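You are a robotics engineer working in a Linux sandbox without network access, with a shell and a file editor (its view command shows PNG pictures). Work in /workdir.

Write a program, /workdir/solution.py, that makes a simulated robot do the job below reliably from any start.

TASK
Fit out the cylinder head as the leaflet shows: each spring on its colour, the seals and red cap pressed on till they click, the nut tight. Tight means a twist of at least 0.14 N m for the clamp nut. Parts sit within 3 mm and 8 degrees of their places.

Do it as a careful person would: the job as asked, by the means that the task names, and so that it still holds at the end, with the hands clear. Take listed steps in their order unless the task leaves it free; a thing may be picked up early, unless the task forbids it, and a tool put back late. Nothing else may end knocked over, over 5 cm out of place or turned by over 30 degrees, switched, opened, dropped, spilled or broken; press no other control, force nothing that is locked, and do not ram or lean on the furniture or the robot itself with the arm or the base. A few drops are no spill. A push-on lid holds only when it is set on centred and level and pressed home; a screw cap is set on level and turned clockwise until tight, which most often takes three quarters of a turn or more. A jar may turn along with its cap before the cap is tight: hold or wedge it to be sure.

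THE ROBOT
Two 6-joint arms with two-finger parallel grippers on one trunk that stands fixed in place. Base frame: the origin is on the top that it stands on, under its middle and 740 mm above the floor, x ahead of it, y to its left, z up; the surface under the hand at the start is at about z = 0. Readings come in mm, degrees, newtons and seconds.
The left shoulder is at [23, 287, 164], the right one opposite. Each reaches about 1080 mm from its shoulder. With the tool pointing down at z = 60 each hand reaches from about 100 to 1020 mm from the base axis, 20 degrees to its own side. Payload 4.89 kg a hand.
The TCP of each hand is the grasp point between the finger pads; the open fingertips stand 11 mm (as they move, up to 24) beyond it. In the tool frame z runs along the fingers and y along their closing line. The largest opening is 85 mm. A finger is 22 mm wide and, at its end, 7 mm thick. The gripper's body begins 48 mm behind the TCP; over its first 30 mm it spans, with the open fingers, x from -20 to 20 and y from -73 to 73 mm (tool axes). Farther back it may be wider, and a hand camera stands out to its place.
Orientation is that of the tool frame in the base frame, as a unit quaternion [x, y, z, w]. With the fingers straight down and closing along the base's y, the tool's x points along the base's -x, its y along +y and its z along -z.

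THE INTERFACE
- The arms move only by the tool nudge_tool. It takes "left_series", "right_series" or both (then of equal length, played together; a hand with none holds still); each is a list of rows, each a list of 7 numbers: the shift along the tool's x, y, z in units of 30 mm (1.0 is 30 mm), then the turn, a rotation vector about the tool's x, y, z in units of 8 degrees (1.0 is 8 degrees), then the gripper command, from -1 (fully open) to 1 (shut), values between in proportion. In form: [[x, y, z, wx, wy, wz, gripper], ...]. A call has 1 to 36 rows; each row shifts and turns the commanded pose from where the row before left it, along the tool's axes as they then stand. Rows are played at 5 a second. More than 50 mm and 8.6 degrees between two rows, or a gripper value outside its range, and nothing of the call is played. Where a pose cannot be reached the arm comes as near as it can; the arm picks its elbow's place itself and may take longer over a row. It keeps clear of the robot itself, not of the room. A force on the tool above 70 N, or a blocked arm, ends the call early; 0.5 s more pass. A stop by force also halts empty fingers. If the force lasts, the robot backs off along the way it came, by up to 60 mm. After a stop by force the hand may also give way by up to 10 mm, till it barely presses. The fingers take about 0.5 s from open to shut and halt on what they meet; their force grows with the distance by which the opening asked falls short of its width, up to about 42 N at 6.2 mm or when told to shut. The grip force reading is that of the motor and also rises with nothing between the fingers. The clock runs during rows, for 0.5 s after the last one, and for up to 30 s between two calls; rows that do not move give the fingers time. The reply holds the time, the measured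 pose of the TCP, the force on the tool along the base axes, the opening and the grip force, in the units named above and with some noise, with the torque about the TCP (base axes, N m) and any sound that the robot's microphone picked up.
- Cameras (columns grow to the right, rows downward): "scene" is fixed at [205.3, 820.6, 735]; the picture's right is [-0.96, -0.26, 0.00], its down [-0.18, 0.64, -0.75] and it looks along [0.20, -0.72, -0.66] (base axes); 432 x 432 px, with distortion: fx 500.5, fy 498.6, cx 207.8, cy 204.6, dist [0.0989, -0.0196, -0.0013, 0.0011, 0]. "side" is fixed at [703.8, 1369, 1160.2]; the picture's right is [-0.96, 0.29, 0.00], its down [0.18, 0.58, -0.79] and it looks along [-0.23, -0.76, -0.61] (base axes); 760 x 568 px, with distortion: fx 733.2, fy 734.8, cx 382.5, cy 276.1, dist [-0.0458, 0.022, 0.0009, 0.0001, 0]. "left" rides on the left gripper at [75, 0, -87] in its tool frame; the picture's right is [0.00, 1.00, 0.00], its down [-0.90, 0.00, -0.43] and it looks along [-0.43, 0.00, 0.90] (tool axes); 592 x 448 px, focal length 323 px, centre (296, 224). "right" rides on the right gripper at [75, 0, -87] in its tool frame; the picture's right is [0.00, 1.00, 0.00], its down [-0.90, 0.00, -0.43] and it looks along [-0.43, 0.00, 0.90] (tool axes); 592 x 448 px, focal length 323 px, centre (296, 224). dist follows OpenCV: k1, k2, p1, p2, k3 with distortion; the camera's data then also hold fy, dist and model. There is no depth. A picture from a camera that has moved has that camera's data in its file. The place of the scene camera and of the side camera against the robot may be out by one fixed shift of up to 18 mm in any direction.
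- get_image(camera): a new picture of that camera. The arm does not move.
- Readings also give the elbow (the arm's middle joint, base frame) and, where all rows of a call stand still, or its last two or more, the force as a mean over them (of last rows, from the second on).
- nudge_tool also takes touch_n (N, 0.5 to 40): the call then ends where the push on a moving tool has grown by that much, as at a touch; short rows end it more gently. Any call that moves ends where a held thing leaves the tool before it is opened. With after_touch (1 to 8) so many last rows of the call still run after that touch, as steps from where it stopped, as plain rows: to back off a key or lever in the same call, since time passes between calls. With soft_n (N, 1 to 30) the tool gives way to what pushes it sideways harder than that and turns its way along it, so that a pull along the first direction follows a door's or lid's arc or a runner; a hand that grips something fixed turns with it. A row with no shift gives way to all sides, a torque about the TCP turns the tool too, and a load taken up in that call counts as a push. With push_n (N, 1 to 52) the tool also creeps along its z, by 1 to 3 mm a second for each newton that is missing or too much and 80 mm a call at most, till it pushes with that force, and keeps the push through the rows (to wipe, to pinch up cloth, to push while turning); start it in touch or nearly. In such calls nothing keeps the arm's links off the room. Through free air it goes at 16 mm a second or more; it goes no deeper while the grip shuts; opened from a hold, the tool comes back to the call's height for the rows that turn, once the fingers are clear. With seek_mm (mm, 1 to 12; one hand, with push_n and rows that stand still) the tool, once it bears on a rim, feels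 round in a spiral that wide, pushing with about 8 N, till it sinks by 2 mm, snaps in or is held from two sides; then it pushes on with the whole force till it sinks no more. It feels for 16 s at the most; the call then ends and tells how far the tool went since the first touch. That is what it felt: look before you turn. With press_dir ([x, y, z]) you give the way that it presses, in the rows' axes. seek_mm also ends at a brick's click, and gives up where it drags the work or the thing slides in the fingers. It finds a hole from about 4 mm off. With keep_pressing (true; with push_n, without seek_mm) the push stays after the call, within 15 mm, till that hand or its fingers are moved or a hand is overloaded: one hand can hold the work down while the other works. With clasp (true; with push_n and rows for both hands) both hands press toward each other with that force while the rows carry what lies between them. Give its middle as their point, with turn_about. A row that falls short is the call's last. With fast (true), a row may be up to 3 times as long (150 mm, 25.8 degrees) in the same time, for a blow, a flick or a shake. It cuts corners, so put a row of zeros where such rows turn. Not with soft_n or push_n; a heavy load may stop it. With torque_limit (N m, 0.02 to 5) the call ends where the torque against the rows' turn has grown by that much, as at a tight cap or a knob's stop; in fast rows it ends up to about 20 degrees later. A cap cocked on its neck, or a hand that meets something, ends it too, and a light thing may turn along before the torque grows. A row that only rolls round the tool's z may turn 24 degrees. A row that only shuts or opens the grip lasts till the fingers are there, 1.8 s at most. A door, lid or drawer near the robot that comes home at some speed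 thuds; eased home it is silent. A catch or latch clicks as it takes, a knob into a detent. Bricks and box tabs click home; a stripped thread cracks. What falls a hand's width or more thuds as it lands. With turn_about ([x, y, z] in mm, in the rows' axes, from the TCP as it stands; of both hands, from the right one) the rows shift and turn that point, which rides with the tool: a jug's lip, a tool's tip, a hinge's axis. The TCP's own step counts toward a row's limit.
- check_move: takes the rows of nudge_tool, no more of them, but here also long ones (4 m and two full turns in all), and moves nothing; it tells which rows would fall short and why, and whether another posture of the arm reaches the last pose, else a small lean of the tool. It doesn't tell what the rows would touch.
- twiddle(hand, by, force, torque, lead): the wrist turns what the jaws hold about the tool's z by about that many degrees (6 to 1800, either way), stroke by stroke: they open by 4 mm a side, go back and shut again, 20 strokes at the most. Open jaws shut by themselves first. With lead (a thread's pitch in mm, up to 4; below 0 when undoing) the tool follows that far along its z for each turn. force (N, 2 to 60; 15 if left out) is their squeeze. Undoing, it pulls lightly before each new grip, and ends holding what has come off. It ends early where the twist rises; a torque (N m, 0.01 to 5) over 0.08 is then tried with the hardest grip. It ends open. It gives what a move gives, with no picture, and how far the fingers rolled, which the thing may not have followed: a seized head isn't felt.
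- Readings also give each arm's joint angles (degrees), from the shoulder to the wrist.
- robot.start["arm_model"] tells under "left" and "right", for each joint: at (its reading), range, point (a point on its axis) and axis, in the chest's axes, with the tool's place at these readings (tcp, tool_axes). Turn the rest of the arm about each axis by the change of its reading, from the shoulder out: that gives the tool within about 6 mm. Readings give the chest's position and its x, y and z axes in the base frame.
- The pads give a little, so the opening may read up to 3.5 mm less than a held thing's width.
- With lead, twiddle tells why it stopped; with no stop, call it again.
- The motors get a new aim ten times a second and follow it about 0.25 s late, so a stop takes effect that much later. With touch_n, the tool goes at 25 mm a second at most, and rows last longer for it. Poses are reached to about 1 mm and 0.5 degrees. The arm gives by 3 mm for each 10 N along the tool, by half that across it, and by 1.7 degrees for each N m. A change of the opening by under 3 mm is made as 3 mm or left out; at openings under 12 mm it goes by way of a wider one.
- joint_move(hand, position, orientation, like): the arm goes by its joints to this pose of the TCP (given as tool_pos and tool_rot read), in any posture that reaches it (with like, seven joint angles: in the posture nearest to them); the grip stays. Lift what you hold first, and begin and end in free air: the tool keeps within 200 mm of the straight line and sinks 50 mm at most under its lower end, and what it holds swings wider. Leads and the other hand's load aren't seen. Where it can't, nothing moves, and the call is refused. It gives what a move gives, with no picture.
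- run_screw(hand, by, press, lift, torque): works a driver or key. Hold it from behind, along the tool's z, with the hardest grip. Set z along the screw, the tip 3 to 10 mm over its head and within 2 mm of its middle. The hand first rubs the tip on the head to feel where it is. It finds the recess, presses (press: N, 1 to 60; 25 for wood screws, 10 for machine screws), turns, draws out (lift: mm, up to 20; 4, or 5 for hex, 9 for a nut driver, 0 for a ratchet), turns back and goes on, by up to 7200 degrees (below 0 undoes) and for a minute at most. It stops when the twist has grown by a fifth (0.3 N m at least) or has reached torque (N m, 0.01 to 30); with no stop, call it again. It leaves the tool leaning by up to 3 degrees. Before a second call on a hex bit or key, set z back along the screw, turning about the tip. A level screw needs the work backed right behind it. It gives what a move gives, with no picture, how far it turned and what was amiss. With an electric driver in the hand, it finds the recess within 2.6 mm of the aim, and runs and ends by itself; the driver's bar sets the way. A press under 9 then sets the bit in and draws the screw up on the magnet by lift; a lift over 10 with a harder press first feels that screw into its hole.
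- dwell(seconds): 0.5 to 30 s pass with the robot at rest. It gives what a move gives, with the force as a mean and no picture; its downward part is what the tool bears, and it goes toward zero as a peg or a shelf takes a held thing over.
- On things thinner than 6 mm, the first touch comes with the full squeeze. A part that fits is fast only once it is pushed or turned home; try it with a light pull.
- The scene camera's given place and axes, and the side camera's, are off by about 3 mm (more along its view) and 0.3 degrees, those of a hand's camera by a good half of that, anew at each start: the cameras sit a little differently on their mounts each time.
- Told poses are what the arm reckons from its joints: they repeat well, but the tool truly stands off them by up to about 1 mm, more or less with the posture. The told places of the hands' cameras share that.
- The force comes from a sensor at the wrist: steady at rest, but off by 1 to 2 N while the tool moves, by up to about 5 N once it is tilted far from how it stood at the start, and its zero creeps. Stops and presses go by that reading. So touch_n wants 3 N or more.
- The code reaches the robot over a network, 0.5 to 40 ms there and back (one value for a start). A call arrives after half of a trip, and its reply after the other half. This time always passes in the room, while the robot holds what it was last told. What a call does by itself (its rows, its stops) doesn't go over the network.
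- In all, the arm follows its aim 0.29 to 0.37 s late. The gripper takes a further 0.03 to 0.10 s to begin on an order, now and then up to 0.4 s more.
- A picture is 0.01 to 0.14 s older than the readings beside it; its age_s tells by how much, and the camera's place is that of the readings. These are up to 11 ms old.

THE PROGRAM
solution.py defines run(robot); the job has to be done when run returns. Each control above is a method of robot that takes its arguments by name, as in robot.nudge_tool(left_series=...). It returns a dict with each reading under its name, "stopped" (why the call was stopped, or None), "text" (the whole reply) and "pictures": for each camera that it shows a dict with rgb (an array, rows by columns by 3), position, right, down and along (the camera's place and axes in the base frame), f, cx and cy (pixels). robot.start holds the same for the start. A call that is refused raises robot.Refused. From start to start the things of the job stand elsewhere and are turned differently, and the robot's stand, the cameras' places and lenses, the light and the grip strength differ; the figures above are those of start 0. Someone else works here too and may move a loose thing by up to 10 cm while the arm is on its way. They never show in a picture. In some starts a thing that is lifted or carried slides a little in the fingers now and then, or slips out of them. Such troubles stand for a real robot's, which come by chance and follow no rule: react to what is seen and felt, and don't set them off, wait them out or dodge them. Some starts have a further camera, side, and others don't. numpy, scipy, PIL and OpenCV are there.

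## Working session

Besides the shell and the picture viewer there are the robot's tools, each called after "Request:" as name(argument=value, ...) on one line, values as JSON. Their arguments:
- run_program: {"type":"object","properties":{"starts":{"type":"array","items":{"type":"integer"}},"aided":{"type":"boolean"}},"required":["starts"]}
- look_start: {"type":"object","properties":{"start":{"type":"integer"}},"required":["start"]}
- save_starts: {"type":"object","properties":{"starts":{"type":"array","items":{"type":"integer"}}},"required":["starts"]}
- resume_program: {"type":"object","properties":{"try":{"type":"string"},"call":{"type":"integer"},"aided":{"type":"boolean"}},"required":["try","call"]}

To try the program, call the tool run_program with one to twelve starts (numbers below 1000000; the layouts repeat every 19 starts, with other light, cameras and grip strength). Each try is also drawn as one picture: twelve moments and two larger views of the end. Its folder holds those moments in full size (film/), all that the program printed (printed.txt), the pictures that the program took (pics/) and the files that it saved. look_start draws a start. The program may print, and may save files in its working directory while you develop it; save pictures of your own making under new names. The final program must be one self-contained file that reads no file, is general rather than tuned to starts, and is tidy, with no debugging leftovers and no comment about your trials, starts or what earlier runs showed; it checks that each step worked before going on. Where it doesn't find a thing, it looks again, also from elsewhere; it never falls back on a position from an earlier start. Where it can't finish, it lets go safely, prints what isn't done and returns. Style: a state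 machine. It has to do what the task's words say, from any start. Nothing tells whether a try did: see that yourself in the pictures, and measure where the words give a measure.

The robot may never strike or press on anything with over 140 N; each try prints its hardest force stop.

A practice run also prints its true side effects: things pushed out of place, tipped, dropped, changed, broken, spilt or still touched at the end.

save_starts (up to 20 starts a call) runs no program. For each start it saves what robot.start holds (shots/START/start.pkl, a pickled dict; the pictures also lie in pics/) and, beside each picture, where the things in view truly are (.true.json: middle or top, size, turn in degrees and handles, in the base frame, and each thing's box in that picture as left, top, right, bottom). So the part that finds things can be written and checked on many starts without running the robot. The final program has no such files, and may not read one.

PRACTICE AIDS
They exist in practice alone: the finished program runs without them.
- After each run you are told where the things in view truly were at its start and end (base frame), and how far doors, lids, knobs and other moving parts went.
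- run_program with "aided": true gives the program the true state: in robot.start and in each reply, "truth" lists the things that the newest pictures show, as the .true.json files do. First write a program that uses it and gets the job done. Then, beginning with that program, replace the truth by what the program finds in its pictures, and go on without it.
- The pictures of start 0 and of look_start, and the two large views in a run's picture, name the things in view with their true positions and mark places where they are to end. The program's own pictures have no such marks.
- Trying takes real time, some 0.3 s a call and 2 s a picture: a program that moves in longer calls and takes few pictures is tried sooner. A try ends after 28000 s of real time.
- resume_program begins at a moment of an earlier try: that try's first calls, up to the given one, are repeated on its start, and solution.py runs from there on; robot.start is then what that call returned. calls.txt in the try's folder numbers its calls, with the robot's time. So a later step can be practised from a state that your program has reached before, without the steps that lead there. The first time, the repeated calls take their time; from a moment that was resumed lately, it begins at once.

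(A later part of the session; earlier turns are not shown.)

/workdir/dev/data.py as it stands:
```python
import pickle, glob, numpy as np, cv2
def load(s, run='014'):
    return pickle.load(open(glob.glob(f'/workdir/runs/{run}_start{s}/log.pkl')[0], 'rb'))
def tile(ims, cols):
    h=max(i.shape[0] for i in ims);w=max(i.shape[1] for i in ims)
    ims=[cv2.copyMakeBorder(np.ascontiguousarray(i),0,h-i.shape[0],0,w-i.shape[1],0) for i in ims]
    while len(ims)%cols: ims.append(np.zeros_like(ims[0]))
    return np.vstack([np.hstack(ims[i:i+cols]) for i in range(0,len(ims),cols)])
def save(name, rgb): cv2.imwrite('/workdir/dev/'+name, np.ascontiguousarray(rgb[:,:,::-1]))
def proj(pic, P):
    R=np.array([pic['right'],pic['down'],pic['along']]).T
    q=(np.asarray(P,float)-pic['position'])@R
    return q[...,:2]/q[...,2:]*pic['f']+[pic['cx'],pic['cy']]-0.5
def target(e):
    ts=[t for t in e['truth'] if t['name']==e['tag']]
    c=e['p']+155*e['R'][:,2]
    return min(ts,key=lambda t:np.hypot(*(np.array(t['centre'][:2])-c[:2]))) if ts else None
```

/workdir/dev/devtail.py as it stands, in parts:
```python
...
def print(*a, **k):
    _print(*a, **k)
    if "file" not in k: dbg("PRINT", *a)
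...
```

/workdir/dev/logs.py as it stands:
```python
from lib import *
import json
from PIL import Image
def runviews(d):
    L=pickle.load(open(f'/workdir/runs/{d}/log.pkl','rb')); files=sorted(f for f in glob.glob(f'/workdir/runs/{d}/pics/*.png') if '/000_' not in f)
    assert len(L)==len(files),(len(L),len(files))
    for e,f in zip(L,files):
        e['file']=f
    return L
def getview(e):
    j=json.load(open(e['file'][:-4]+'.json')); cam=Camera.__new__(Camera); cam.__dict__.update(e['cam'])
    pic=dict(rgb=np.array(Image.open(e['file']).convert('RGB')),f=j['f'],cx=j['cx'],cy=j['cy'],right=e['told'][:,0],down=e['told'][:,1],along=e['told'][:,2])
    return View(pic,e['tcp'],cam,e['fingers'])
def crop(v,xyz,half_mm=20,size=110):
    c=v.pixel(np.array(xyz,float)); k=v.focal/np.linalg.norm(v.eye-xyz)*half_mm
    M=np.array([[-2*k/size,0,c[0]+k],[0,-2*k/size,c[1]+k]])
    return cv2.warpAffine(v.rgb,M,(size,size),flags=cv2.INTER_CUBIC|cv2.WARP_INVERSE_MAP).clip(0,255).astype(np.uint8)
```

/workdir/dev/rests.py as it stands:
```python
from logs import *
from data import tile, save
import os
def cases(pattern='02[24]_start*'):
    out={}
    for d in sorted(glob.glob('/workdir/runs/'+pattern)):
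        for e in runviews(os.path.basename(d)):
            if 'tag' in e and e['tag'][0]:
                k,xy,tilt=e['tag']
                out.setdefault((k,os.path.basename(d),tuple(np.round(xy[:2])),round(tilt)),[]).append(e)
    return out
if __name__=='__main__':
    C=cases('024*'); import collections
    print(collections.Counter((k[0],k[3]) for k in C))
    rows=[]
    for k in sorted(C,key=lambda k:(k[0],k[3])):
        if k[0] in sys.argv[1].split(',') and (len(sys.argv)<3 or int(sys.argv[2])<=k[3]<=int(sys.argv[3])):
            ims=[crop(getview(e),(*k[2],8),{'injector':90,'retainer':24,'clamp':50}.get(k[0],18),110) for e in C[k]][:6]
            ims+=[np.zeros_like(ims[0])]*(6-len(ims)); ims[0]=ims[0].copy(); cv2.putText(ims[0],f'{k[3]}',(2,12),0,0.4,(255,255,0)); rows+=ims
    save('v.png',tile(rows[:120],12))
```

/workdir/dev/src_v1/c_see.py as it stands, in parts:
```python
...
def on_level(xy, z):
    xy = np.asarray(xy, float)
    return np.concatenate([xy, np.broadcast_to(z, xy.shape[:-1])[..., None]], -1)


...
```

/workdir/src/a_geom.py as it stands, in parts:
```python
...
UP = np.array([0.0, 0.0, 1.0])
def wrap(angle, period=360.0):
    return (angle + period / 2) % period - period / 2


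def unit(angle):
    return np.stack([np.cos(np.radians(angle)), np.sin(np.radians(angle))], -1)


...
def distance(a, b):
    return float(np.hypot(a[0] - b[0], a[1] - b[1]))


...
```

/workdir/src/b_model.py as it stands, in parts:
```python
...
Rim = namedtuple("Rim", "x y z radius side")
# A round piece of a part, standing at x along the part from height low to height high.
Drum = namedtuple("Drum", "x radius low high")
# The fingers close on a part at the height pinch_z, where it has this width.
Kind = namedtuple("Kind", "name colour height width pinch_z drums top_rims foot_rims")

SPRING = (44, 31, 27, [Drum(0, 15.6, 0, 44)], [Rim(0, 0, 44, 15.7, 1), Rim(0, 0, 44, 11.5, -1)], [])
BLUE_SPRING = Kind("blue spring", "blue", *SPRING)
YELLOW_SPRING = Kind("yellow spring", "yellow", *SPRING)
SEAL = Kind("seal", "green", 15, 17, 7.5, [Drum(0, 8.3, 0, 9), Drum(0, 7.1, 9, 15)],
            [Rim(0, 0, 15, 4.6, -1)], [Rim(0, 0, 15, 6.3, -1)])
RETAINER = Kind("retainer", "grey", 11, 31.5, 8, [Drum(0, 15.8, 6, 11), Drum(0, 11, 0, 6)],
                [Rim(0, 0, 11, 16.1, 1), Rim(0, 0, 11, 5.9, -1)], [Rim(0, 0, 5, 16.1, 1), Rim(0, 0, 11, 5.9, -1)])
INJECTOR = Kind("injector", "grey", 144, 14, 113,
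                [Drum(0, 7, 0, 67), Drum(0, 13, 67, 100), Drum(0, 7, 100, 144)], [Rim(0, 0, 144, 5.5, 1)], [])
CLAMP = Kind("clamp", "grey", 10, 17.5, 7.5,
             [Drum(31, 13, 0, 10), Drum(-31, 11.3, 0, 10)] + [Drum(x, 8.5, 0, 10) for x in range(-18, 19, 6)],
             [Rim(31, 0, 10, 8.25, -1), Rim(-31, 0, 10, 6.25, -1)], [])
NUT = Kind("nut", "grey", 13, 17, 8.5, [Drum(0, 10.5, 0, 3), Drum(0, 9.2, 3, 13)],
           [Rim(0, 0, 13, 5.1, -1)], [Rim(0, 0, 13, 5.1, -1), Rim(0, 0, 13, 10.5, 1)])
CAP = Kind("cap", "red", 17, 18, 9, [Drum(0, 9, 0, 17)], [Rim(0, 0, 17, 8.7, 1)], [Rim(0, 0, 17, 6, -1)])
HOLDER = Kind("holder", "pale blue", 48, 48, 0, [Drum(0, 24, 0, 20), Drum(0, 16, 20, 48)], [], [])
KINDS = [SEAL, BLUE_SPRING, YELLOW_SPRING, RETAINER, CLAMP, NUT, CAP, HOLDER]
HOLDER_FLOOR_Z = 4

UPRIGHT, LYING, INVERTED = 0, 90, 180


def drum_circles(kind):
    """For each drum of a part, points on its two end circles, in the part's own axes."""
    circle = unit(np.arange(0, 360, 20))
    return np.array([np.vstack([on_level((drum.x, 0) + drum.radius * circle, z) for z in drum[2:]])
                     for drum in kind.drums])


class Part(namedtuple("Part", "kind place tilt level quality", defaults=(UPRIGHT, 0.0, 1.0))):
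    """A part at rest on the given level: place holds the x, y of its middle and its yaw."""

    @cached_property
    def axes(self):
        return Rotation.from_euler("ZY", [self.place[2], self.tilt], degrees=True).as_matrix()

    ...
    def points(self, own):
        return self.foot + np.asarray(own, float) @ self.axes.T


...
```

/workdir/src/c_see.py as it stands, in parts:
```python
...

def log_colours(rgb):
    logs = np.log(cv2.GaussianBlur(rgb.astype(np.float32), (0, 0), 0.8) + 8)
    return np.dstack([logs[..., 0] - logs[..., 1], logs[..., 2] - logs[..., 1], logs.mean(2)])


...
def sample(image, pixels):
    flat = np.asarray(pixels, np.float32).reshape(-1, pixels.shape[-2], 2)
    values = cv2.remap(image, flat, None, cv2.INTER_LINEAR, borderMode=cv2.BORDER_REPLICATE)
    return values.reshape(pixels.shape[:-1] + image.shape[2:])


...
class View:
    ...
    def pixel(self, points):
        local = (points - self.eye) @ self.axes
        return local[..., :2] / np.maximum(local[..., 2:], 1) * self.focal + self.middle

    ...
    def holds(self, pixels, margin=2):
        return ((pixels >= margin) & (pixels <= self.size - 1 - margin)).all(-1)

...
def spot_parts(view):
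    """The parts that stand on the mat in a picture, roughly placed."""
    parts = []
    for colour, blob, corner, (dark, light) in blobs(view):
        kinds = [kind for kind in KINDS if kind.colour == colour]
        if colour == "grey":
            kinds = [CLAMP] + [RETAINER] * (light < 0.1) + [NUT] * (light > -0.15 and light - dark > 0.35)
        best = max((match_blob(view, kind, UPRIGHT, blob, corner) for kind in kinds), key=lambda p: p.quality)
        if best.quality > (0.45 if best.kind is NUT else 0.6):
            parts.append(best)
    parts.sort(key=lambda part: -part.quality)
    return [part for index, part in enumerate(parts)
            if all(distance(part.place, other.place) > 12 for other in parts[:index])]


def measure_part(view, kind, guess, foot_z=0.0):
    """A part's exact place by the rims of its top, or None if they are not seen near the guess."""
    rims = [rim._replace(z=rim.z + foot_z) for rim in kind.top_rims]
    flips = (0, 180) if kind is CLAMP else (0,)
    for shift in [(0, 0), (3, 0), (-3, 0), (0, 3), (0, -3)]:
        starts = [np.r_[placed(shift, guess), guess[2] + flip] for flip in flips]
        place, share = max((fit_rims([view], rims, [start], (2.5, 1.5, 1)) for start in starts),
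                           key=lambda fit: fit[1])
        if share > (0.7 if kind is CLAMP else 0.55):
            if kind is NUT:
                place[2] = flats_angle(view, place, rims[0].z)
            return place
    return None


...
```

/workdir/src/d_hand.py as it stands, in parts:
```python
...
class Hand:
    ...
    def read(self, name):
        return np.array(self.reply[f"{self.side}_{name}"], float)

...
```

View /workdir/dev/v.png

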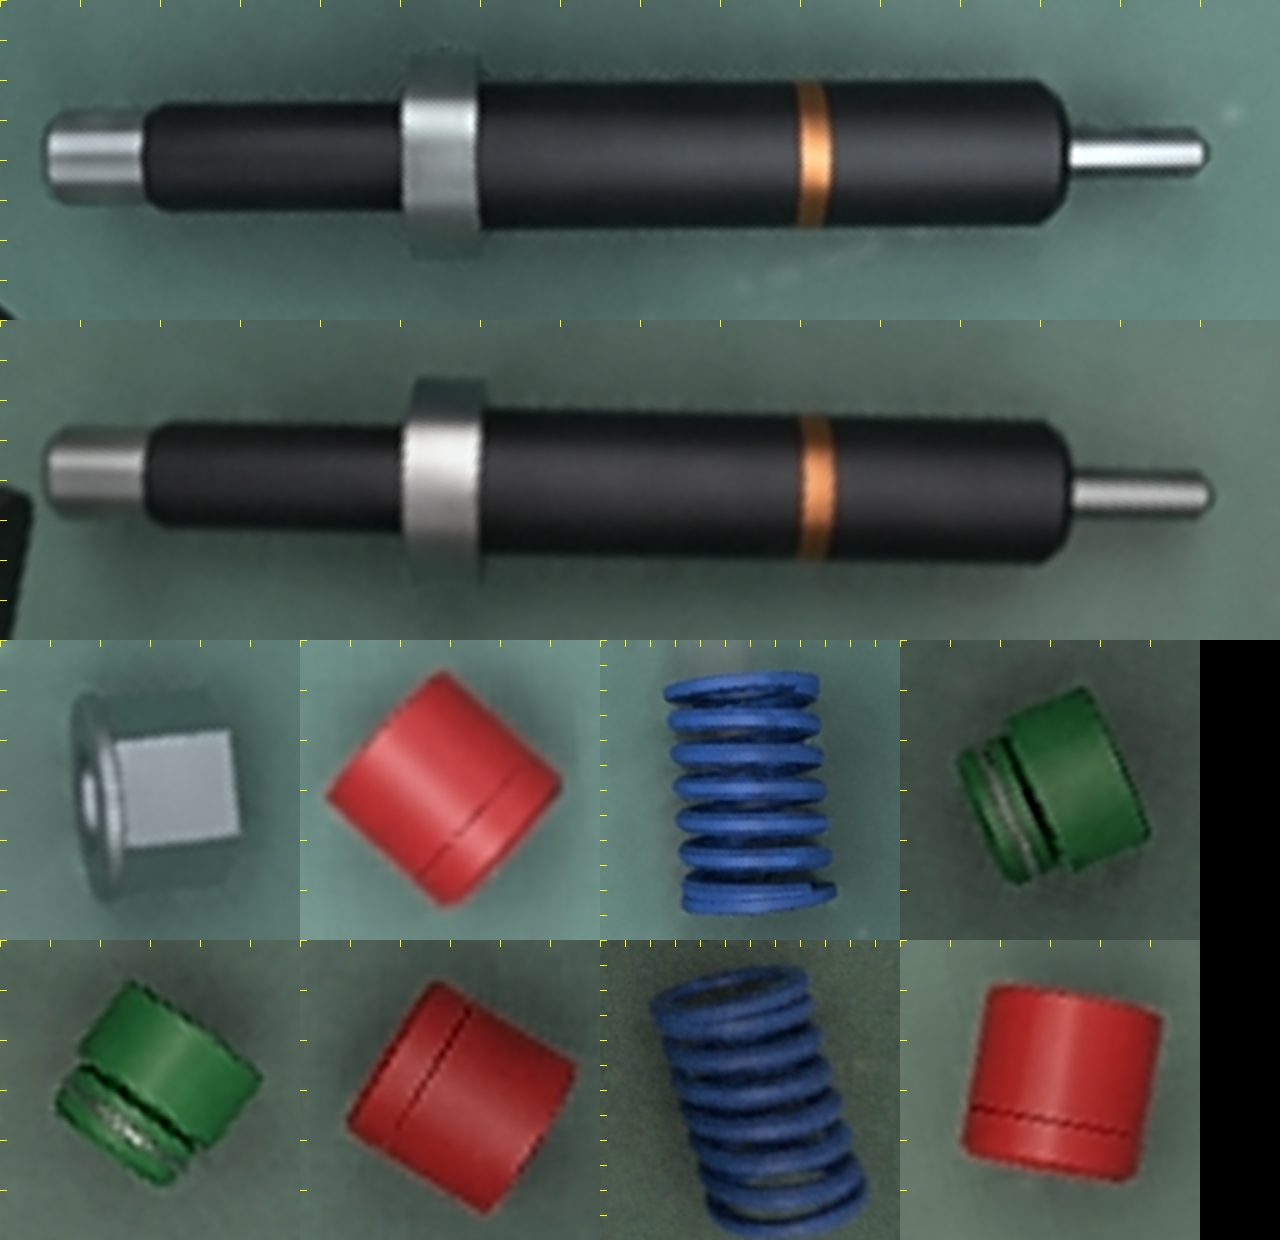

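```bash
cd /workdir; cp -r src dev/src_v2; python - <<'E'
p='src/b_model.py'; s=open(p).read()
a=s.index('# A round piece'); b=s.index('def drum_circles')
s=s[:a]+'''# A round piece of a part, standing at x along the part from height low to height high.
Drum = namedtuple("Drum", "radius low high paint bore x", defaults=(0, 0))
# The fingers close on a part at the height pinch_z, where it has this width; rests are the ways it can lie.
Kind = namedtuple("Kind", "name colour height width pinch_z rests drums top_rims")

UPRIGHT, LYING, INVERTED = 0, 90, 180
ANY_REST = (UPRIGHT, LYING, INVERTED)

# Paints as red, green and blue, in multiples of the mat's.
GREEN, RED, BLUE, YELLOW = (0.55, 1.1, 0.68), (2.1, 0.38, 0.48), (0.55, 0.6, 1.3), (1.8, 1.15, 0.4)
STEEL, IRON, BLACK, DARK = (2.0, 1.6, 1.75), (0.85, 0.65, 0.73), (0.55, 0.43, 0.5), (0.25, 0.25, 0.25)
ORANGE, DULL_RED = (2.4, 1.2, 0.7), (1.2, 0.22, 0.28)

SPRING_RIMS = [Rim(0, 0, 44, 15.7, 1), Rim(0, 0, 44, 11.5, -1)]
BLUE_SPRING = Kind("blue spring", "blue", 44, 31, 27, (UPRIGHT, LYING),
                   [Drum(15.6, 0, 44, BLUE, 11.5)], SPRING_RIMS)
YELLOW_SPRING = Kind("yellow spring", "yellow", 44, 31, 27, (UPRIGHT, LYING),
                     [Drum(15.6, 0, 44, YELLOW, 11.5)], SPRING_RIMS)
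SEAL = Kind("seal", "green", 15, 17, 7.5, ANY_REST,
            [Drum(8.3, 0, 8.7, GREEN, 6.3), Drum(7, 8.7, 10, DARK), Drum(7.5, 11, 13, STEEL),
             Drum(7.1, 10, 15, GREEN, 4.6)], [Rim(0, 0, 15, 4.6, -1)])
RETAINER = Kind("retainer", "grey", 11, 31.5, 8, ANY_REST,
                [Drum(15.8, 6, 11, IRON, 5.9), Drum(11.5, 5.9, 6, DARK), Drum(10.8, 0, 6, IRON, 5.9)],
                [Rim(0, 0, 11, 16.1, 1), Rim(0, 0, 11, 5.9, -1)])
INJECTOR = Kind("injector", "grey", 144, 14, 113, (LYING,),
                [Drum(2.7, 0, 18, STEEL), Drum(9, 18, 91, BLACK), Drum(9.1, 47, 50.5, ORANGE),
                 Drum(13, 91, 100, STEEL), Drum(7, 100, 132, BLACK), Drum(5.5, 132, 144, STEEL)],
                [Rim(0, 0, 144, 5.5, 1)])
CLAMP = Kind("clamp", "grey", 10, 17.5, 7.5, (UPRIGHT,),
             [Drum(13, 0, 10, IRON, 8.25, 31), Drum(11.3, 0, 10, IRON, 6.25, -31)]
             + [Drum(8.5, 0, 10, IRON, 0, x) for x in range(-15, 16, 6)],
             [Rim(31, 0, 10, 8.25, -1), Rim(-31, 0, 10, 6.25, -1)])
NUT = Kind("nut", "grey", 13, 17, 8.5, ANY_REST,
           [Drum(10.5, 0, 2, STEEL, 5.1), Drum(9.2, 2, 13, STEEL, 5.1)], [Rim(0, 0, 13, 5.1, -1)])
CAP = Kind("cap", "red", 17, 18, 9, ANY_REST,
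           [Drum(9, 0, 17, RED, 0), Drum(9.05, 12.8, 13.3, DULL_RED), Drum(8.9, -0.1, 0, RED, 6.3)],
           [Rim(0, 0, 17, 8.7, 1)])
HOLDER = Kind("holder", "pale blue", 48, 48, 0, (UPRIGHT,), [Drum(24, 0, 20, BLUE), Drum(16, 20, 48, BLUE)], [])
KINDS = [SEAL, BLUE_SPRING, YELLOW_SPRING, RETAINER, INJECTOR, CLAMP, NUT, CAP, HOLDER]
HOLDER_FLOOR_Z = 4


'''+s[b:]
s=s.replace("for z in drum[2:]])","for z in (drum.low, drum.high)])")
open(p,'w').write(s)
p='src/c_see.py'; s=open(p).read()
a=s.index('def measure_part')
s=s[:a]+'''def render(part, eye, targets):
    """The colours, in multiples of the mat's, of the rays from the eye to the targets; NaN off the part."""
    rays = (targets - eye) @ part.axes
    rays /= np.linalg.norm(rays, axis=-1, keepdims=True)
    nearest, colours = np.full(rays.shape[:-1], np.inf), np.full(rays.shape, np.nan)
    across = (rays[..., :2] ** 2).sum(-1) + 1e-9
    for drum in part.kind.drums:
        start = (eye - part.foot) @ part.axes - (drum.x, 0, 0)
        middle = -rays[..., :2] @ start[:2] / across
        squared = middle ** 2 - (start[:2] @ start[:2] - drum.radius ** 2) / across
        half = np.sqrt(np.maximum(squared, 0))
        ends = [(z - start[2]) / (rays[..., 2] + 1e-9) for z in (drum.low, drum.high)]
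        entry = np.maximum(middle - half, np.minimum(*ends))
        hit = entry < np.minimum(np.minimum(middle + half, np.maximum(*ends)), nearest)
        ray, on_side = rays[hit], (entry == middle - half)[hit]
        spoke = (start + entry[hit, None] * ray)[:, :2]
        normal = np.where(on_side[:, None], on_level(spoke / drum.radius, 0.0), -np.sign(ray) * UP)
        if drum.paint is STEEL:
            mirrored = ray - 2 * (ray * normal).sum(1, keepdims=True) * normal
            shine = np.clip(2 * mirrored @ part.axes[2] - 0.4, 0, 1)[:, None]
            colour = shine * drum.paint + (1 - shine) * 0.65
        else:
            colour = np.outer(0.5 + 0.5 * np.maximum(normal @ part.axes[2], -0.2), drum.paint)
        colour[np.hypot(*spoke.T) < drum.bore] *= 0.25
        nearest[hit], colours[hit] = entry[hit], colour
    return colours


def match_part(view, part, span):
    """Moves a part by up to span to where it looks most like the picture; its quality tells how much."""
    cell = (np.abs(drum_circles(part.kind) - UP * part.kind.height / 2).max() * 1.2 + 7) / 36
    margin = int(span / cell) + 1
    offsets = cell * np.arange(-36 - margin, 37 + margin)
    middle = part.points(UP * part.kind.height / 2)
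    grid = middle + on_level(np.stack(np.meshgrid(offsets, offsets), -1), 0.0)
    drawn = render(part, view.eye, grid[margin:-margin, margin:-margin]).astype(np.float32)
    shadow = cv2.GaussianBlur(np.isfinite(drawn).astype(np.float32), (0, 0), 3 / cell)
    drawn = np.where(np.isfinite(drawn), drawn, 1 - 0.5 * shadow)
    drawn = log_colours(100 * drawn, 1.2 * np.linalg.norm(view.eye - middle) / view.focal / cell)
    weights = np.float32([1.5, 1.5, 1])
    scores = cv2.matchTemplate(sample(view.colours, view.pixel(grid)) * weights, drawn * weights,
                               cv2.TM_CCOEFF_NORMED, mask=(shadow[..., 0] > 0.04).astype(np.uint8))
    scores = cv2.resize(np.nan_to_num(scores, posinf=0), None, fx=5, fy=5, interpolation=cv2.INTER_CUBIC)
    _, quality, _, peak = cv2.minMaxLoc(scores)
    shift = cell * ((np.array(peak) - 2) / 5 - margin)
    return part._replace(place=part.place + np.r_[shift, 0], quality=quality)


def recognise(view, guess, span):
    """How a part of the guess's kind would have to lie near it, to look like the picture: one fit for each rest."""
    def best_turn(part, turns, span):
        return max((match_part(view, part._replace(place=part.place + (0, 0, turn)), span) for turn in turns),
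                   key=lambda fit: fit.quality)

    fits = []
    for tilt in guess.kind.rests:
        part = guess._replace(tilt=tilt)
        if tilt == LYING or guess.kind is CLAMP:
            part = best_turn(part, range(0, 360, 15), span)
            for step in (6, 3, 1.5):
                part = best_turn(part, (-step, 0, step), 2)
        else:
            part = match_part(view, match_part(view, part, span), 2)
        fits.append(part)
    return sorted(fits, key=lambda fit: -fit.quality)


'''+s[a:]
s=s.replace("def log_colours(rgb):","def log_colours(rgb, blur=0.8):").replace("(0, 0), 0.8) + 8)","(0, 0), blur) + 8)")
s=s.replace("kinds = [kind for kind in KINDS if kind.colour == colour]","kinds = [kind for kind in KINDS if kind.colour == colour]")
open(p,'w').write(s)
E
cd dev; cat > rec.py <<'E'
from rests import *
import time
C=cases('02[24]*'); K={k.name:k for k in KINDS}
names=sys.argv[1].split(',')
rng=np.random.default_rng(0); ims=[]
for k in sorted(C,key=lambda k:(k[0],k[3])):
    if k[0] not in names: continue
    out=[]; t=time.time()
    for e in C[k]:
        v=getview(e)
        if not v.holds(v.pixel(np.r_[k[2],8]),30): continue
        f=recognise(v,Part(K[k[0]],np.r_[k[2]+rng.uniform(-3,3,2),0]),6); b=f[0]
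        true=90*round(k[3]/90); ok=b.tilt==true
        flip=match_part(v,b._replace(place=b.place+(0,0,180)),3).quality if b.tilt==90 else 0
        out.append(f"{'' if ok else '**'+str(b.tilt)+':'}{b.quality:.2f}/{f[1].quality if len(f)>1 else 0:.2f}"+(f"/{flip:.2f} y{wrap(b.place[2]):.0f}" if b.tilt==90 or k[0]=='clamp' else '')+f" d{distance(b.place,k[2]):.1f}")
    print(k[0],k[1][2:].replace('_start','.'),k[3],' | '.join(out))
print(time.time()-t)
E
python rec.py seal
```

```text
seal 2.3 0 0.93/0.86 d1.4 | 0.90/0.77 d0.9 | 0.87/0.73 d1.1 | 0.85/0.76 d0.9
seal 2.7 0 0.95/0.89 d0.2 | 0.91/0.79 d0.3 | 0.91/0.78 d0.1 | 0.91/0.78 d0.5
seal 4.0 0 0.95/0.90 d0.5 | 0.91/0.80 d0.3 | 0.91/0.80 d0.0 | 0.89/0.79 d0.5 | 0.90/0.77 d0.2 | 0.88/0.78 d0.4
seal 4.13 0 0.90/0.84 d0.8 | 0.89/0.74 d0.8 | 0.88/0.72 d0.8 | 0.91/0.81 d0.7 | 0.92/0.77 d0.6 | 0.85/0.76 d0.7
seal 4.3 0 0.94/0.87 d1.2 | 0.88/0.74 d0.8 | 0.90/0.77 d0.9 | 0.89/0.80 d0.7 | 0.91/0.75 d1.0 | 0.86/0.72 d0.9
seal 4.6 0 0.91/0.87 d0.7 | 0.91/0.77 d0.7 | 0.93/0.82 d0.9 | 0.90/0.82 d0.5 | 0.92/0.79 d1.0 | 0.84/0.78 d0.9
seal 4.8 0 0.91/0.90 d1.0 | 0.92/0.81 d0.2 | 0.92/0.82 d0.4 | 0.88/0.83 d0.8 | 0.91/0.78 d0.1 | 0.88/0.80 d0.4
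seal 4.10 90 0.69/0.50/0.61 y142 d0.8 | 0.83/0.53/0.64 y138 d0.8 | 0.71/0.44/0.56 y144 d0.6 | 0.80/0.58/0.71 y142 d0.2
seal 4.10 90 0.87/0.63/0.81 y-9 d1.0 | 0.91/0.60/0.69 y-6 d0.5 | 0.88/0.60/0.67 y-8 d0.7 | 0.82/0.61/0.75 y-8 d0.8 | 0.87/0.61/0.63 y-9 d0.5 | 0.84/0.51/0.64 y-9 d0.9
seal 4.12 90 0.86/0.66/0.74 y158 d0.6 | 0.88/0.60/0.68 y158 d0.4 | 0.90/0.56/0.72 y154 d0.1 | 0.87/0.56/0.68 y156 d0.5 | 0.88/0.57/0.72 y154 d0.2 | 0.87/0.54/0.65 y156 d0.2
seal 4.12 90 0.90/0.65/0.75 y123 d0.6 | 0.91/0.64/0.73 y128 d0.3 | 0.88/0.63/0.69 y124 d0.2 | 0.88/0.59/0.69 y126 d0.2 | 0.90/0.64/0.72 y128 d0.6 | 0.88/0.60/0.71 y126 d0.1
seal 4.13 90 0.92/0.65/0.82 y-68 d0.6 | 0.91/0.63/0.71 y-68 d0.9 | 0.91/0.61/0.71 y-70 d0.3 | 0.89/0.60/0.69 y-68 d0.9 | 0.90/0.65/0.66 y-72 d0.6 | 0.90/0.58/0.71 y-69 d0.3
seal 4.3 90 0.91/0.73/0.82 y-92 d1.9 | 0.90/0.66/0.71 y-96 d1.5 | 0.89/0.62/0.72 y-94 d1.5 | 0.90/0.61/0.68 y-94 d1.6 | 0.89/0.63/0.73 y-98 d1.1 | 0.88/0.56/0.66 y-96 d1.6
seal 4.4 90 0.96/0.71/0.71 y-166 d0.6 | 0.94/0.65/0.69 y-168 d0.2 | 0.93/0.63/0.67 y-170 d0.2 | 0.86/0.55/0.67 y-172 d0.4 | 0.92/0.61/0.70 y-170 d0.2 | 0.87/0.56/0.68 y-168 d0.1
seal 4.4 90 0.87/0.57/0.79 y-16 d1.3 | 0.94/0.63/0.68 y-16 d0.7 | 0.85/0.60/0.72 y-16 d0.8 | 0.86/0.58/0.74 y-16 d0.8 | 0.85/0.58/0.64 y-16 d0.3 | 0.86/0.53/0.66 y-16 d0.8
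seal 4.6 90 0.92/0.68/0.82 y64 d1.7 | 0.89/0.59/0.72 y63 d1.0 | 0.90/0.67/0.68 y68 d0.0 | 0.90/0.66/0.69 y64 d0.7 | 0.89/0.60/0.64 y66 d1.0 | 0.89/0.63/0.71 y64 d0.4
seal 4.8 90 0.90/0.68/0.79 y28 d1.9 | 0.91/0.61/0.69 y28 d0.9 | 0.88/0.63/0.73 y26 d0.8 | 0.88/0.56/0.68 y27 d1.0 | 0.90/0.61/0.67 y27 d0.9 | 0.91/0.56/0.69 y26 d0.9
seal 4.8 90 0.90/0.60/0.79 y26 d1.2 | 0.91/0.63/0.72 y26 d0.3 | 0.91/0.63/0.70 y26 d0.2 | 0.88/0.59/0.68 y26 d0.8 | 0.91/0.65/0.72 y26 d0.2 | 0.87/0.57/0.67 y26 d0.6
seal 4.0 102 0.89/0.71/0.63 y15 d0.7 | 0.88/0.74/0.66 y22 d0.9 | 0.85/0.72/0.72 y21 d0.7 | 0.87/0.68/0.62 y14 d0.8 | 0.85/0.64/0.65 y16 d0.8
seal 4.13 102 0.93/0.70/0.82 y-90 d0.4 | 0.89/0.72/0.60 y-84 d0.4 | 0.87/0.61/0.68 y-88 d1.2 | 0.90/0.65/0.73 y-86 d1.2 | 0.83/0.64/0.65 y-90 d1.5 | 0.82/0.59/0.61 y-87 d0.9
seal 4.4 102 0.91/0.67/0.84 y-124 d1.0 | 0.89/0.63/0.77 y-126 d0.9 | 0.86/0.63/0.68 y-124 d1.1 | 0.88/0.70/0.68 y-124 d0.2 | 0.89/0.76/0.64 y-124 d0.9 | 0.87/0.63/0.71 y-124 d1.1
seal 4.6 102 0.90/0.63/0.78 y102 d2.2 | 0.87/0.62/0.69 y104 d1.4 | 0.87/0.69/0.62 y100 d1.1 | 0.84/0.65/0.67 y108 d0.9 | 0.82/0.58/0.62 y104 d1.0
seal 2.3 180 0.92/0.83 d1.1 | 0.91/0.83 d1.5 | 0.84/0.81 d1.7 | 0.89/0.78 d1.1
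seal 4.0 180 0.77/0.77 d0.5 | 0.81/0.80 d0.4 | 0.89/0.86 d0.7 | 0.83/0.68 d0.4 | 0.89/0.80 d0.5 | 0.77/0.59 d0.6
seal 4.10 180 0.90/0.81 d0.9 | 0.93/0.84 d0.7 | 0.81/0.80 d0.6 | 0.80/0.69 d1.0 | 0.88/0.82 d0.5 | 0.80/0.62 d0.8
2.143242597579956
```

```bash
cd /workdir/dev; python rec.py "nut,cap,retainer,injector,blue spring,yellow spring,clamp" | sed 's/0\.\([0-9][0-9]\)/\1/g'
```

```text
blue spring 2.7 0 87/47 d1.0 | 90/42 d0.8 | 88/44 d0.3 | 88/42 d1.0
blue spring 2.7 90 86/46/86 y30 d0.9 | 79/46/79 y30 d0.7 | 79/45/79 y30 d0.5 | 75/40/75 y30 d0.6
blue spring 4.0 90 81/52/81 y87 d0.6 | 75/46/75 y86 d0.3 | 76/39/76 y86 d0.5 | 70/43/69 y86 d0.3 | 73/44/73 y86 d0.3
blue spring 4.12 90 89/46/89 y74 d1.5 | 84/38/84 y74 d1.3 | 79/50/80 y74 d1.0 | 82/48/82 y74 d1.6 | 75/40/75 y75 d1.5
blue spring 4.6 90 81/45/81 y33 d1.2 | 77/39/77 y33 d0.6 | 76/50/76 y34 d1.2 | 75/42/75 y33 d1.0 | 73/38/73 y33 d0.7 | 71/44/71 y33 d0.6
cap 2.3 0 99/96 d2.2 | 98/94 d0.7 | 94/91 d0.5 | 99/93 d0.7
cap 2.3 0 99/97 d1.2 | 98/95 d0.9 | 97/93 d1.1 | 98/92 d1.2
cap 2.7 0 96/94 d0.7 | 98/94 d0.7 | 95/91 d0.2 | 97/92 d0.5
cap 4.8 88 98/94/98 y40 d1.0 | 97/91/97 y-138 d0.7 | 97/91/97 y-141 d0.5 | 96/90/96 y-140 d1.1 | 97/88/97 y40 d0.1 | 97/89/97 y-140 d0.4
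cap 4.12 89 96/92/96 y32 d2.3 | 96/90/96 y-148 d1.4 | 97/88/97 y-148 d1.0
cap 4.3 89 97/92/97 y-81 d1.5 | 97/91/97 y-80 d1.1 | 97/92/97 y100 d1.0 | 97/91/97 y-80 d0.9 | 97/93/96 y99 d1.0 | 97/89/97 y99 d1.4
cap 2.3 90 98/94/97 y58 d1.5 | 97/91/97 y-120 d1.2 | 97/91/97 y60 d1.2 | 97/93/97 y60 d1.4
cap 2.7 90 98/96/98 y178 d0.3 | 98/96/98 y-180 d0.5 | 96/91/96 y0 d0.4 | 96/90/96 y0 d0.3
cap 2.7 90 98/96/98 y178 d0.2 | 98/96/98 y178 d0.7 | 96/91/96 y0 d0.6 | 96/90/96 y178 d0.6
cap 4.0 90 98/94/97 y42 d0.6 | 97/91/97 y44 d0.7 | 97/92/97 y42 d0.7 | 97/91/97 y42 d0.6 | 95/93/94 y-138 d0.7 | 97/88/97 y42 d0.5
cap 4.4 90 98/95/98 y34 d0.7 | 97/92/96 y33 d0.4 | 97/93/97 y34 d0.7 | 97/92/97 y34 d0.4 | **180:24/18 d0.9 | 97/90/96 y34 d0.4
cap 2.3 180 97/94 d1.1 | 94/90 d1.0 | 86/82 d0.9 | 93/89 d1.3
cap 2.7 180 98/95 d0.3 | 95/92 d0.5 | 90/87 d0.6 | 93/90 d0.8
clamp 4.0 0 79/00/00 y-51 d0.9 | 80/00/00 y-50 d0.8 | 65/00/00 y132 d0.8 | 78/00/00 y-51 d0.4 | 83/00/00 y-51 d0.9 | 76/00/00 y-51 d0.3
clamp 4.12 0 73/00/00 y-178 d1.5 | 79/00/00 y-178 d1.4 | 74/00/00 y-177 d0.9 | 74/00/00 y-177 d0.9 | 79/00/00 y-177 d1.1 | 72/00/00 y-177 d1.1
clamp 4.4 0 79/00/00 y52 d0.2 | 79/00/00 y52 d0.3 | 74/00/00 y52 d0.6 | 65/00/00 y-129 d0.6 | 77/00/00 y52 d0.2 | 78/00/00 y52 d0.2
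clamp 4.6 0 82/00/00 y142 d1.0 | 69/00/00 y-36 d0.6 | 67/00/00 y-38 d0.3 | 64/00/00 y-36 d0.4 | 84/00/00 y142 d1.1 | 65/00/00 y-38 d0.5
injector 4.0 87 83/00/58 y16 d1.9 | 81/00/55 y16 d1.8 | 80/00/56 y18 d1.4 | 75/00/51 y18 d1.7 | 79/00/54 y18 d1.9 | 75/00/53 y18 d1.8
injector 4.12 87 79/00/59 y-8 d3.0 | 83/00/57 y-8 d2.1 | 75/00/49 y-6 d1.8 | 75/00/48 y-8 d2.1 | 77/00/53 y-6 d2.2 | 72/00/50 y-8 d2.0
injector 4.4 87 82/00/56 y6 d1.6 | 79/00/58 y6 d1.5 | 75/00/54 y8 d2.0 | 74/00/51 y6 d1.4 | 80/00/53 y4 d0.9 | 74/00/50 y6 d2.1
injector 4.6 87 85/00/62 y-38 d0.8 | 82/00/57 y-38 d1.0 | 76/00/53 y-38 d0.6 | 76/00/54 y-39 d0.8 | 79/00/51 y-36 d0.8 | 74/00/55 y-38 d1.3
nut 2.3 0 96/94 d1.1 | 91/82 d1.0 | 94/88 d0.7 | 94/86 d0.9
nut 2.7 0 94/93 d0.2 | 89/83 d0.4 | 93/91 d0.3 | 93/88 d0.5
nut 4.6 0 96/95 d0.5 | 94/88 d0.1 | 91/89 d0.1 | 94/92 d0.4 | 93/83 d0.3 | 95/90 d0.5
nut 2.3 90 92/27/91 y4 d2.3 | 89/27/88 y6 d2.2 | 92/27/92 y-178 d2.8 | 94/20/93 y0 d2.8
nut 2.3 90 91/30/89 y3 d2.1 | 90/23/88 y2 d1.5 | 92/26/91 y-178 d2.2 | 94/20/93 y0 d2.1
nut 2.3 90 91/27/90 y-3 d2.3 | 89/24/87 y-2 d1.5 | 92/27/92 y178 d2.4 | 94/26/93 y-2 d2.5
nut 2.7 90 86/34/86 y152 d2.5 | 76/32/75 y150 d2.7 | 75/36/74 y156 d1.9 | 93/31/93 y162 d2.1
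nut 2.7 90 86/34/86 y154 d3.1 | 83/27/83 y156 d3.5 | 70/35/69 y-82 d2.2 | 92/29/92 y164 d2.1
nut 4.4 93 94/31/94 y-162 d1.5 | 90/25/88 y-159 d1.8 | 92/26/92 y18 d0.3 | 91/30/91 y-166 d1.0 | 87/28/85 y-165 d1.1
nut 4.3 98 95/31/95 y104 d1.7 | 95/27/95 y105 d1.5 | 89/26/88 y104 d0.8 | 89/23/89 y104 d0.5 | 85/23/85 y100 d1.3 | 92/25/92 y-75 d0.6
nut 4.8 98 94/31/94 y-160 d2.0 | 91/25/90 y-164 d2.5 | 91/24/91 y22 d2.6 | 93/28/92 y-158 d2.3 | 87/25/87 y-165 d2.6 | 92/23/91 y-159 d2.2
nut 4.0 100 93/30/93 y0 d2.0 | 89/29/86 y-6 d1.6 | 93/23/92 y-4 d2.3 | 92/26/91 y-10 d1.5 | 81/31/78 y-8 d1.9 | 94/26/94 y-4 d1.5
nut 4.12 100 90/29/90 y-81 d1.5 | 93/23/93 y-82 d2.3 | 85/26/82 y98 d1.3 | 86/24/85 y99 d1.3 | 80/30/79 y108 d2.2 | 86/25/86 y102 d1.5
nut 2.7 180 98/95 d0.8 | 96/87 d0.6 | 96/83 d0.4 | 97/85 d0.4
nut 4.13 180 96/94 d0.5 | 97/87 d0.2 | 95/84 d0.1 | 96/92 d0.3 | 95/92 d0.2
retainer 2.3 0 **180:89/87 d1.6 | 87/86 d1.5 | 93/91 d0.9 | 93/91 d0.5
retainer 2.3 0 **180:89/88 d0.6 | **180:85/84 d1.4 | 91/90 d0.4 | 90/87 d0.3
retainer 2.7 0 **180:92/91 d0.8 | **180:83/83 d0.6 | 94/91 d0.9 | 91/89 d0.7
retainer 2.7 0 **180:89/87 d0.7 | 84/84 d0.7 | 92/90 d0.9 | 92/90 d1.0
retainer 4.0 0 **180:89/88 d1.4 | 85/83 d0.9 | 91/89 d0.4 | 85/84 d0.2 | 89/80 d0.5
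retainer 4.0 180 89/85 d0.7 | 84/77 d1.1 | 87/79 d0.7 | 89/85 d0.6 | 85/75 d1.1 | 87/84 d0.9
retainer 4.12 180 67/59 d2.0 | 80/72 d1.7 | 86/79 d1.6 | 82/77 d0.8 | 90/80 d0.6 | 70/68 d1.0
retainer 4.6 180 82/80 d0.4 | 80/73 d0.9 | 86/77 d0.8 | 83/79 d0.5 | 78/70 d0.8 | 78/76 d0.5
yellow spring 4.0 90 89/49/89 y3 d0.3 | 85/43/85 y3 d0.7 | 87/47/87 y4 d0.6 | 84/45/84 y3 d0.6 | 80/37/80 y3 d0.7 | 81/44/81 y3 d0.8
yellow spring 4.12 90 90/43/89 y80 d0.9 | 87/43/87 y80 d0.5 | 85/47/85 y80 d0.4 | 86/48/86 y80 d0.8 | 83/39/83 y80 d0.4 | 84/46/84 y80 d0.1
yellow spring 4.6 90 89/57/89 y0 d0.9 | 84/55/84 y0 d0.5 | 85/40/84 y0 d0.9 | 85/48/85 y0 d1.1 | 83/36/83 y2 d0.5
1.1058118343353271
```

```bash
cd /workdir; python - <<'E'
p='src/c_see.py'; s=open(p).read()
a=s.index('    weights = np.float32([1.5'); b=s.index('    _, quality, _, peak')
s=s[:a]+'''    seen, near = sample(view.colours, view.pixel(grid)), (shadow[..., 0] > 0.04).astype(np.uint8)
    weights = np.float32([1.5, 1.5, 1])
    details = [image[..., 2] - cv2.GaussianBlur(image[..., 2], (0, 0), 2.5) for image in (seen, drawn)]
    scores = (cv2.matchTemplate(seen * weights, drawn * weights, cv2.TM_CCOEFF_NORMED, mask=near)
              + cv2.matchTemplate(*details, cv2.TM_CCOEFF_NORMED, mask=near)) / 2
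    scores = cv2.resize(np.nan_to_num(scores, posinf=0), None, fx=5, fy=5, interpolation=cv2.INTER_CUBIC)
'''+s[b:]
s=s.replace('''        normal = np.where(on_side[:, None], on_level(spoke / drum.radius, 0.0), -np.sign(ray) * UP)
''','''        outward = spoke / drum.radius
        if drum.flats:
            outward = unit(60 * np.round(np.degrees(np.arctan2(spoke[:, 1], spoke[:, 0])) / 60))
        normal = np.where(on_side[:, None], on_level(outward, 0.0), -np.sign(ray) * UP)
''')
open(p,'w').write(s)
p='src/b_model.py'; s=open(p).read()
s=s.replace('"radius low high paint bore x", defaults=(0, 0))','"radius low high paint bore x flats", defaults=(0, 0, False))')
s=s.replace("Drum(9.2, 2, 13, STEEL, 5.1)]","Drum(9.2, 2, 13, STEEL, 5.1, flats=True)]")
s=s.replace("[Drum(15.8, 6, 11, IRON, 5.9), Drum(11.5, 5.9, 6, DARK), Drum(10.8, 0, 6, IRON, 5.9)]","[Drum(15.3, 6, 11, IRON, 5.9), Drum(15.8, 6.2, 10.8, DARK), Drum(10.4, 0, 6, IRON, 5.9), Drum(11, 0.2, 6, DARK)]")
open(p,'w').write(s)
E
cd dev; python rec.py "nut,cap,retainer" | sed 's/0\.\([0-9][0-9]\)/\1/g'
```

```text
cap 2.3 0 86/80 d2.7 | 90/74 d1.1 | 86/71 d0.2 | 84/71 d0.9
cap 2.3 0 91/82 d1.4 | 92/79 d1.0 | 89/72 d0.4 | 81/70 d1.9
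cap 2.7 0 81/76 d0.5 | 91/79 d0.6 | 87/74 d0.5 | 91/74 d0.7
cap 4.8 88 88/77/87 y-138 d1.3 | 82/65/80 y-140 d1.0 | 84/62/81 y-141 d0.6 | 77/56/76 y42 d1.1 | 72/55/72 y40 d0.5 | 75/59/74 y40 d0.3
cap 4.12 89 86/67/85 y33 d2.7 | 84/69/83 y-148 d1.4 | 76/57/76 y32 d0.8
cap 4.3 89 82/58/82 y-81 d1.5 | 82/59/82 y99 d1.4 | 89/74/87 y99 d1.1 | 84/58/83 y99 d1.1 | 84/65/73 y102 d1.2 | 81/59/81 y100 d1.5
cap 2.3 90 87/73/86 y-120 d1.4 | 82/60/80 y-118 d1.3 | 83/63/79 y-120 d1.4 | 88/71/86 y-120 d1.7
cap 2.7 90 83/70/81 y177 d0.5 | 90/79/84 y-3 d0.5 | 76/59/76 y2 d0.9 | 75/55/74 y0 d0.1
cap 2.7 90 82/71/80 y177 d0.5 | 90/80/85 y-2 d0.8 | 79/63/78 y-178 d1.2 | 73/56/70 y2 d0.3
cap 4.0 90 85/69/85 y-135 d0.3 | 92/70/87 y44 d0.6 | 82/61/81 y44 d0.8 | 80/62/79 y45 d0.6 | 85/64/73 y45 d0.6 | 78/57/77 y45 d0.7
cap 4.4 90 84/69/83 y33 d0.9 | 92/75/88 y33 d0.8 | 80/68/76 y33 d0.4 | 78/61/77 y34 d0.2 | **180:21/15 d11.7 | 77/55/76 y34 d0.2
cap 2.3 180 78/63 d1.2 | 87/63 d0.7 | 78/58 d0.9 | 84/59 d1.0
cap 2.7 180 89/67 d0.3 | 86/65 d0.5 | 84/63 d0.6 | 87/62 d0.7
nut 2.3 0 93/87 d1.2 | 88/65 d1.1 | 91/72 d0.9 | 90/66 d0.8
nut 2.7 0 94/92 d0.0 | 89/75 d0.3 | 89/81 d0.5 | 92/73 d0.6
nut 4.6 0 95/92 d0.3 | 91/77 d0.3 | 86/79 d0.1 | 92/86 d0.2 | 90/69 d0.3 | 92/81 d0.4
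nut 2.3 90 84/26/81 y-2 d2.2 | 74/35/68 y4 d2.2 | 89/21/87 y0 d2.6 | 88/18/84 y3 d2.7
nut 2.3 90 84/25/82 y-2 d2.2 | 77/22/70 y2 d1.4 | 88/17/87 y0 d2.1 | 90/19/86 y3 d2.3
nut 2.3 90 80/27/78 y-3 d2.1 | 74/33/67 y0 d1.3 | 88/23/89 y178 d2.5 | 90/19/84 y2 d2.2
nut 2.7 90 77/31/72 y162 d2.5 | 66/33/62 y160 d2.9 | 73/31/66 y162 d2.2 | 79/24/77 y-15 d2.9
nut 2.7 90 80/32/78 y160 d2.9 | 73/28/72 y159 d3.5 | 61/31/54 y156 d2.2 | 79/21/77 y-14 d3.1
nut 4.4 93 91/27/88 y-162 d1.4 | 81/28/77 y-162 d1.3 | 84/22/83 y12 d1.2 | 86/19/86 y18 d1.1 | 80/21/75 y-162 d1.3
nut 4.3 98 91/25/91 y105 d1.4 | 90/24/89 y105 d0.6 | 78/21/73 y110 d0.4 | 86/21/84 y104 d0.3 | 79/17/72 y106 d0.3 | 84/20/82 y104 d0.5
nut 4.8 98 90/26/88 y18 d1.5 | 85/21/83 y-160 d2.2 | 86/22/83 y-156 d1.9 | 88/16/87 y-159 d2.4 | 81/21/81 y20 d2.0 | 88/18/85 y-159 d2.1
nut 4.0 100 88/20/86 y-8 d1.7 | 74/26/68 y-6 d1.7 | 89/21/87 y-4 d2.0 | 87/19/84 y-4 d1.5 | 69/27/63 y-9 d1.1 | 85/18/83 y-4 d1.7
nut 4.12 100 87/21/86 y-81 d1.4 | 88/21/87 y99 d1.5 | 71/22/65 y96 d1.3 | 80/16/77 y100 d1.2 | 68/23/66 y98 d1.9 | 81/15/80 y98 d1.2
nut 2.7 180 98/92 d0.9 | 95/75 d0.6 | 96/69 d0.4 | 95/69 d0.7
nut 4.13 180 97/94 d0.5 | 96/75 d0.1 | 97/71 d0.2 | 96/89 d0.5 | 93/89 d0.2
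retainer 2.3 0 74/71 d0.7 | 80/70 d1.0 | 88/74 d0.8 | 91/75 d0.4
retainer 2.3 0 74/72 d0.2 | 76/66 d0.1 | 88/76 d0.3 | 87/72 d0.3
retainer 2.7 0 81/78 d0.8 | 74/65 d0.6 | 89/75 d0.5 | 88/71 d0.6
retainer 2.7 0 73/70 d0.6 | 75/65 d0.7 | 87/74 d0.8 | 88/71 d0.9
retainer 4.0 0 74/72 d0.5 | 78/67 d0.6 | 85/72 d0.4 | 75/71 d0.4 | 88/64 d0.3
retainer 4.0 180 82/74 d0.6 | 84/70 d0.9 | 87/74 d0.8 | 88/79 d0.7 | 84/67 d0.9 | 86/74 d0.8
retainer 4.12 180 58/47 d1.3 | 80/66 d1.5 | 83/73 d1.3 | 80/71 d0.7 | 86/69 d0.7 | 73/59 d0.8
retainer 4.6 180 70/63 d0.0 | 80/66 d0.5 | 86/71 d0.6 | 80/68 d0.3 | 76/62 d0.5 | 78/65 d0.4
2.014061212539673
```

```bash
cd /workdir/dev; cat > t1.py <<'E'
from logs import *
from data import tile, save
L=runviews('023_start15')
H=np.array([370,0,0.]); ims=[]
for i,e in enumerate(L):
    if distance(e['tcp'],H)<70: print(i,e['n'],e['tcp'].round(),end='; ')
sel=[13,11]+[i for i,e in enumerate(L) if distance(e['tcp'],H)<70 and i>20][5::3]
for i in sel[:6]:
    ims.append(crop(getview(L[i]),(370,0,70),115,430))
save('v.png',tile(ims,3))
E
python t1.py
```

```text
8 27 [371. -40. 340.]; 9 29 [402.  32. 340.]; 10 32 [341.  30. 340.]; 11 34 [371. -24. 196.]; 12 37 [371.  26. 195.]; 13 39 [371.   2. 195.]; 14 45 [370. -39. 340.]; 15 47 [400.  31. 340.]; 16 50 [340.  31. 340.]; 17 52 [369. -24. 195.]; 18 55 [369.  27. 195.]; 19 57 [370.   0. 195.]; 22 76 [403.  35. 192.]; 25 117 [339.  35. 191.]; 28 161 [402. -35. 192.]; 31 203 [336. -35. 192.]; 34 248 [402.  35. 211.]; 38 317 [337.  36. 212.]; 41 353 [402. -35. 211.]; 44 393 [339. -34. 211.]; 47 435 [402.  35. 193.]; 51 495 [338.  35. 190.]; 54 533 [403. -34. 192.]; 57 574 [338. -34. 191.]; 60 609 [371.   1. 298.]; 63 645 [414.   1. 217.]; 66 679 [307.   1. 192.]; 70 746 [416.   0. 217.]; 
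```

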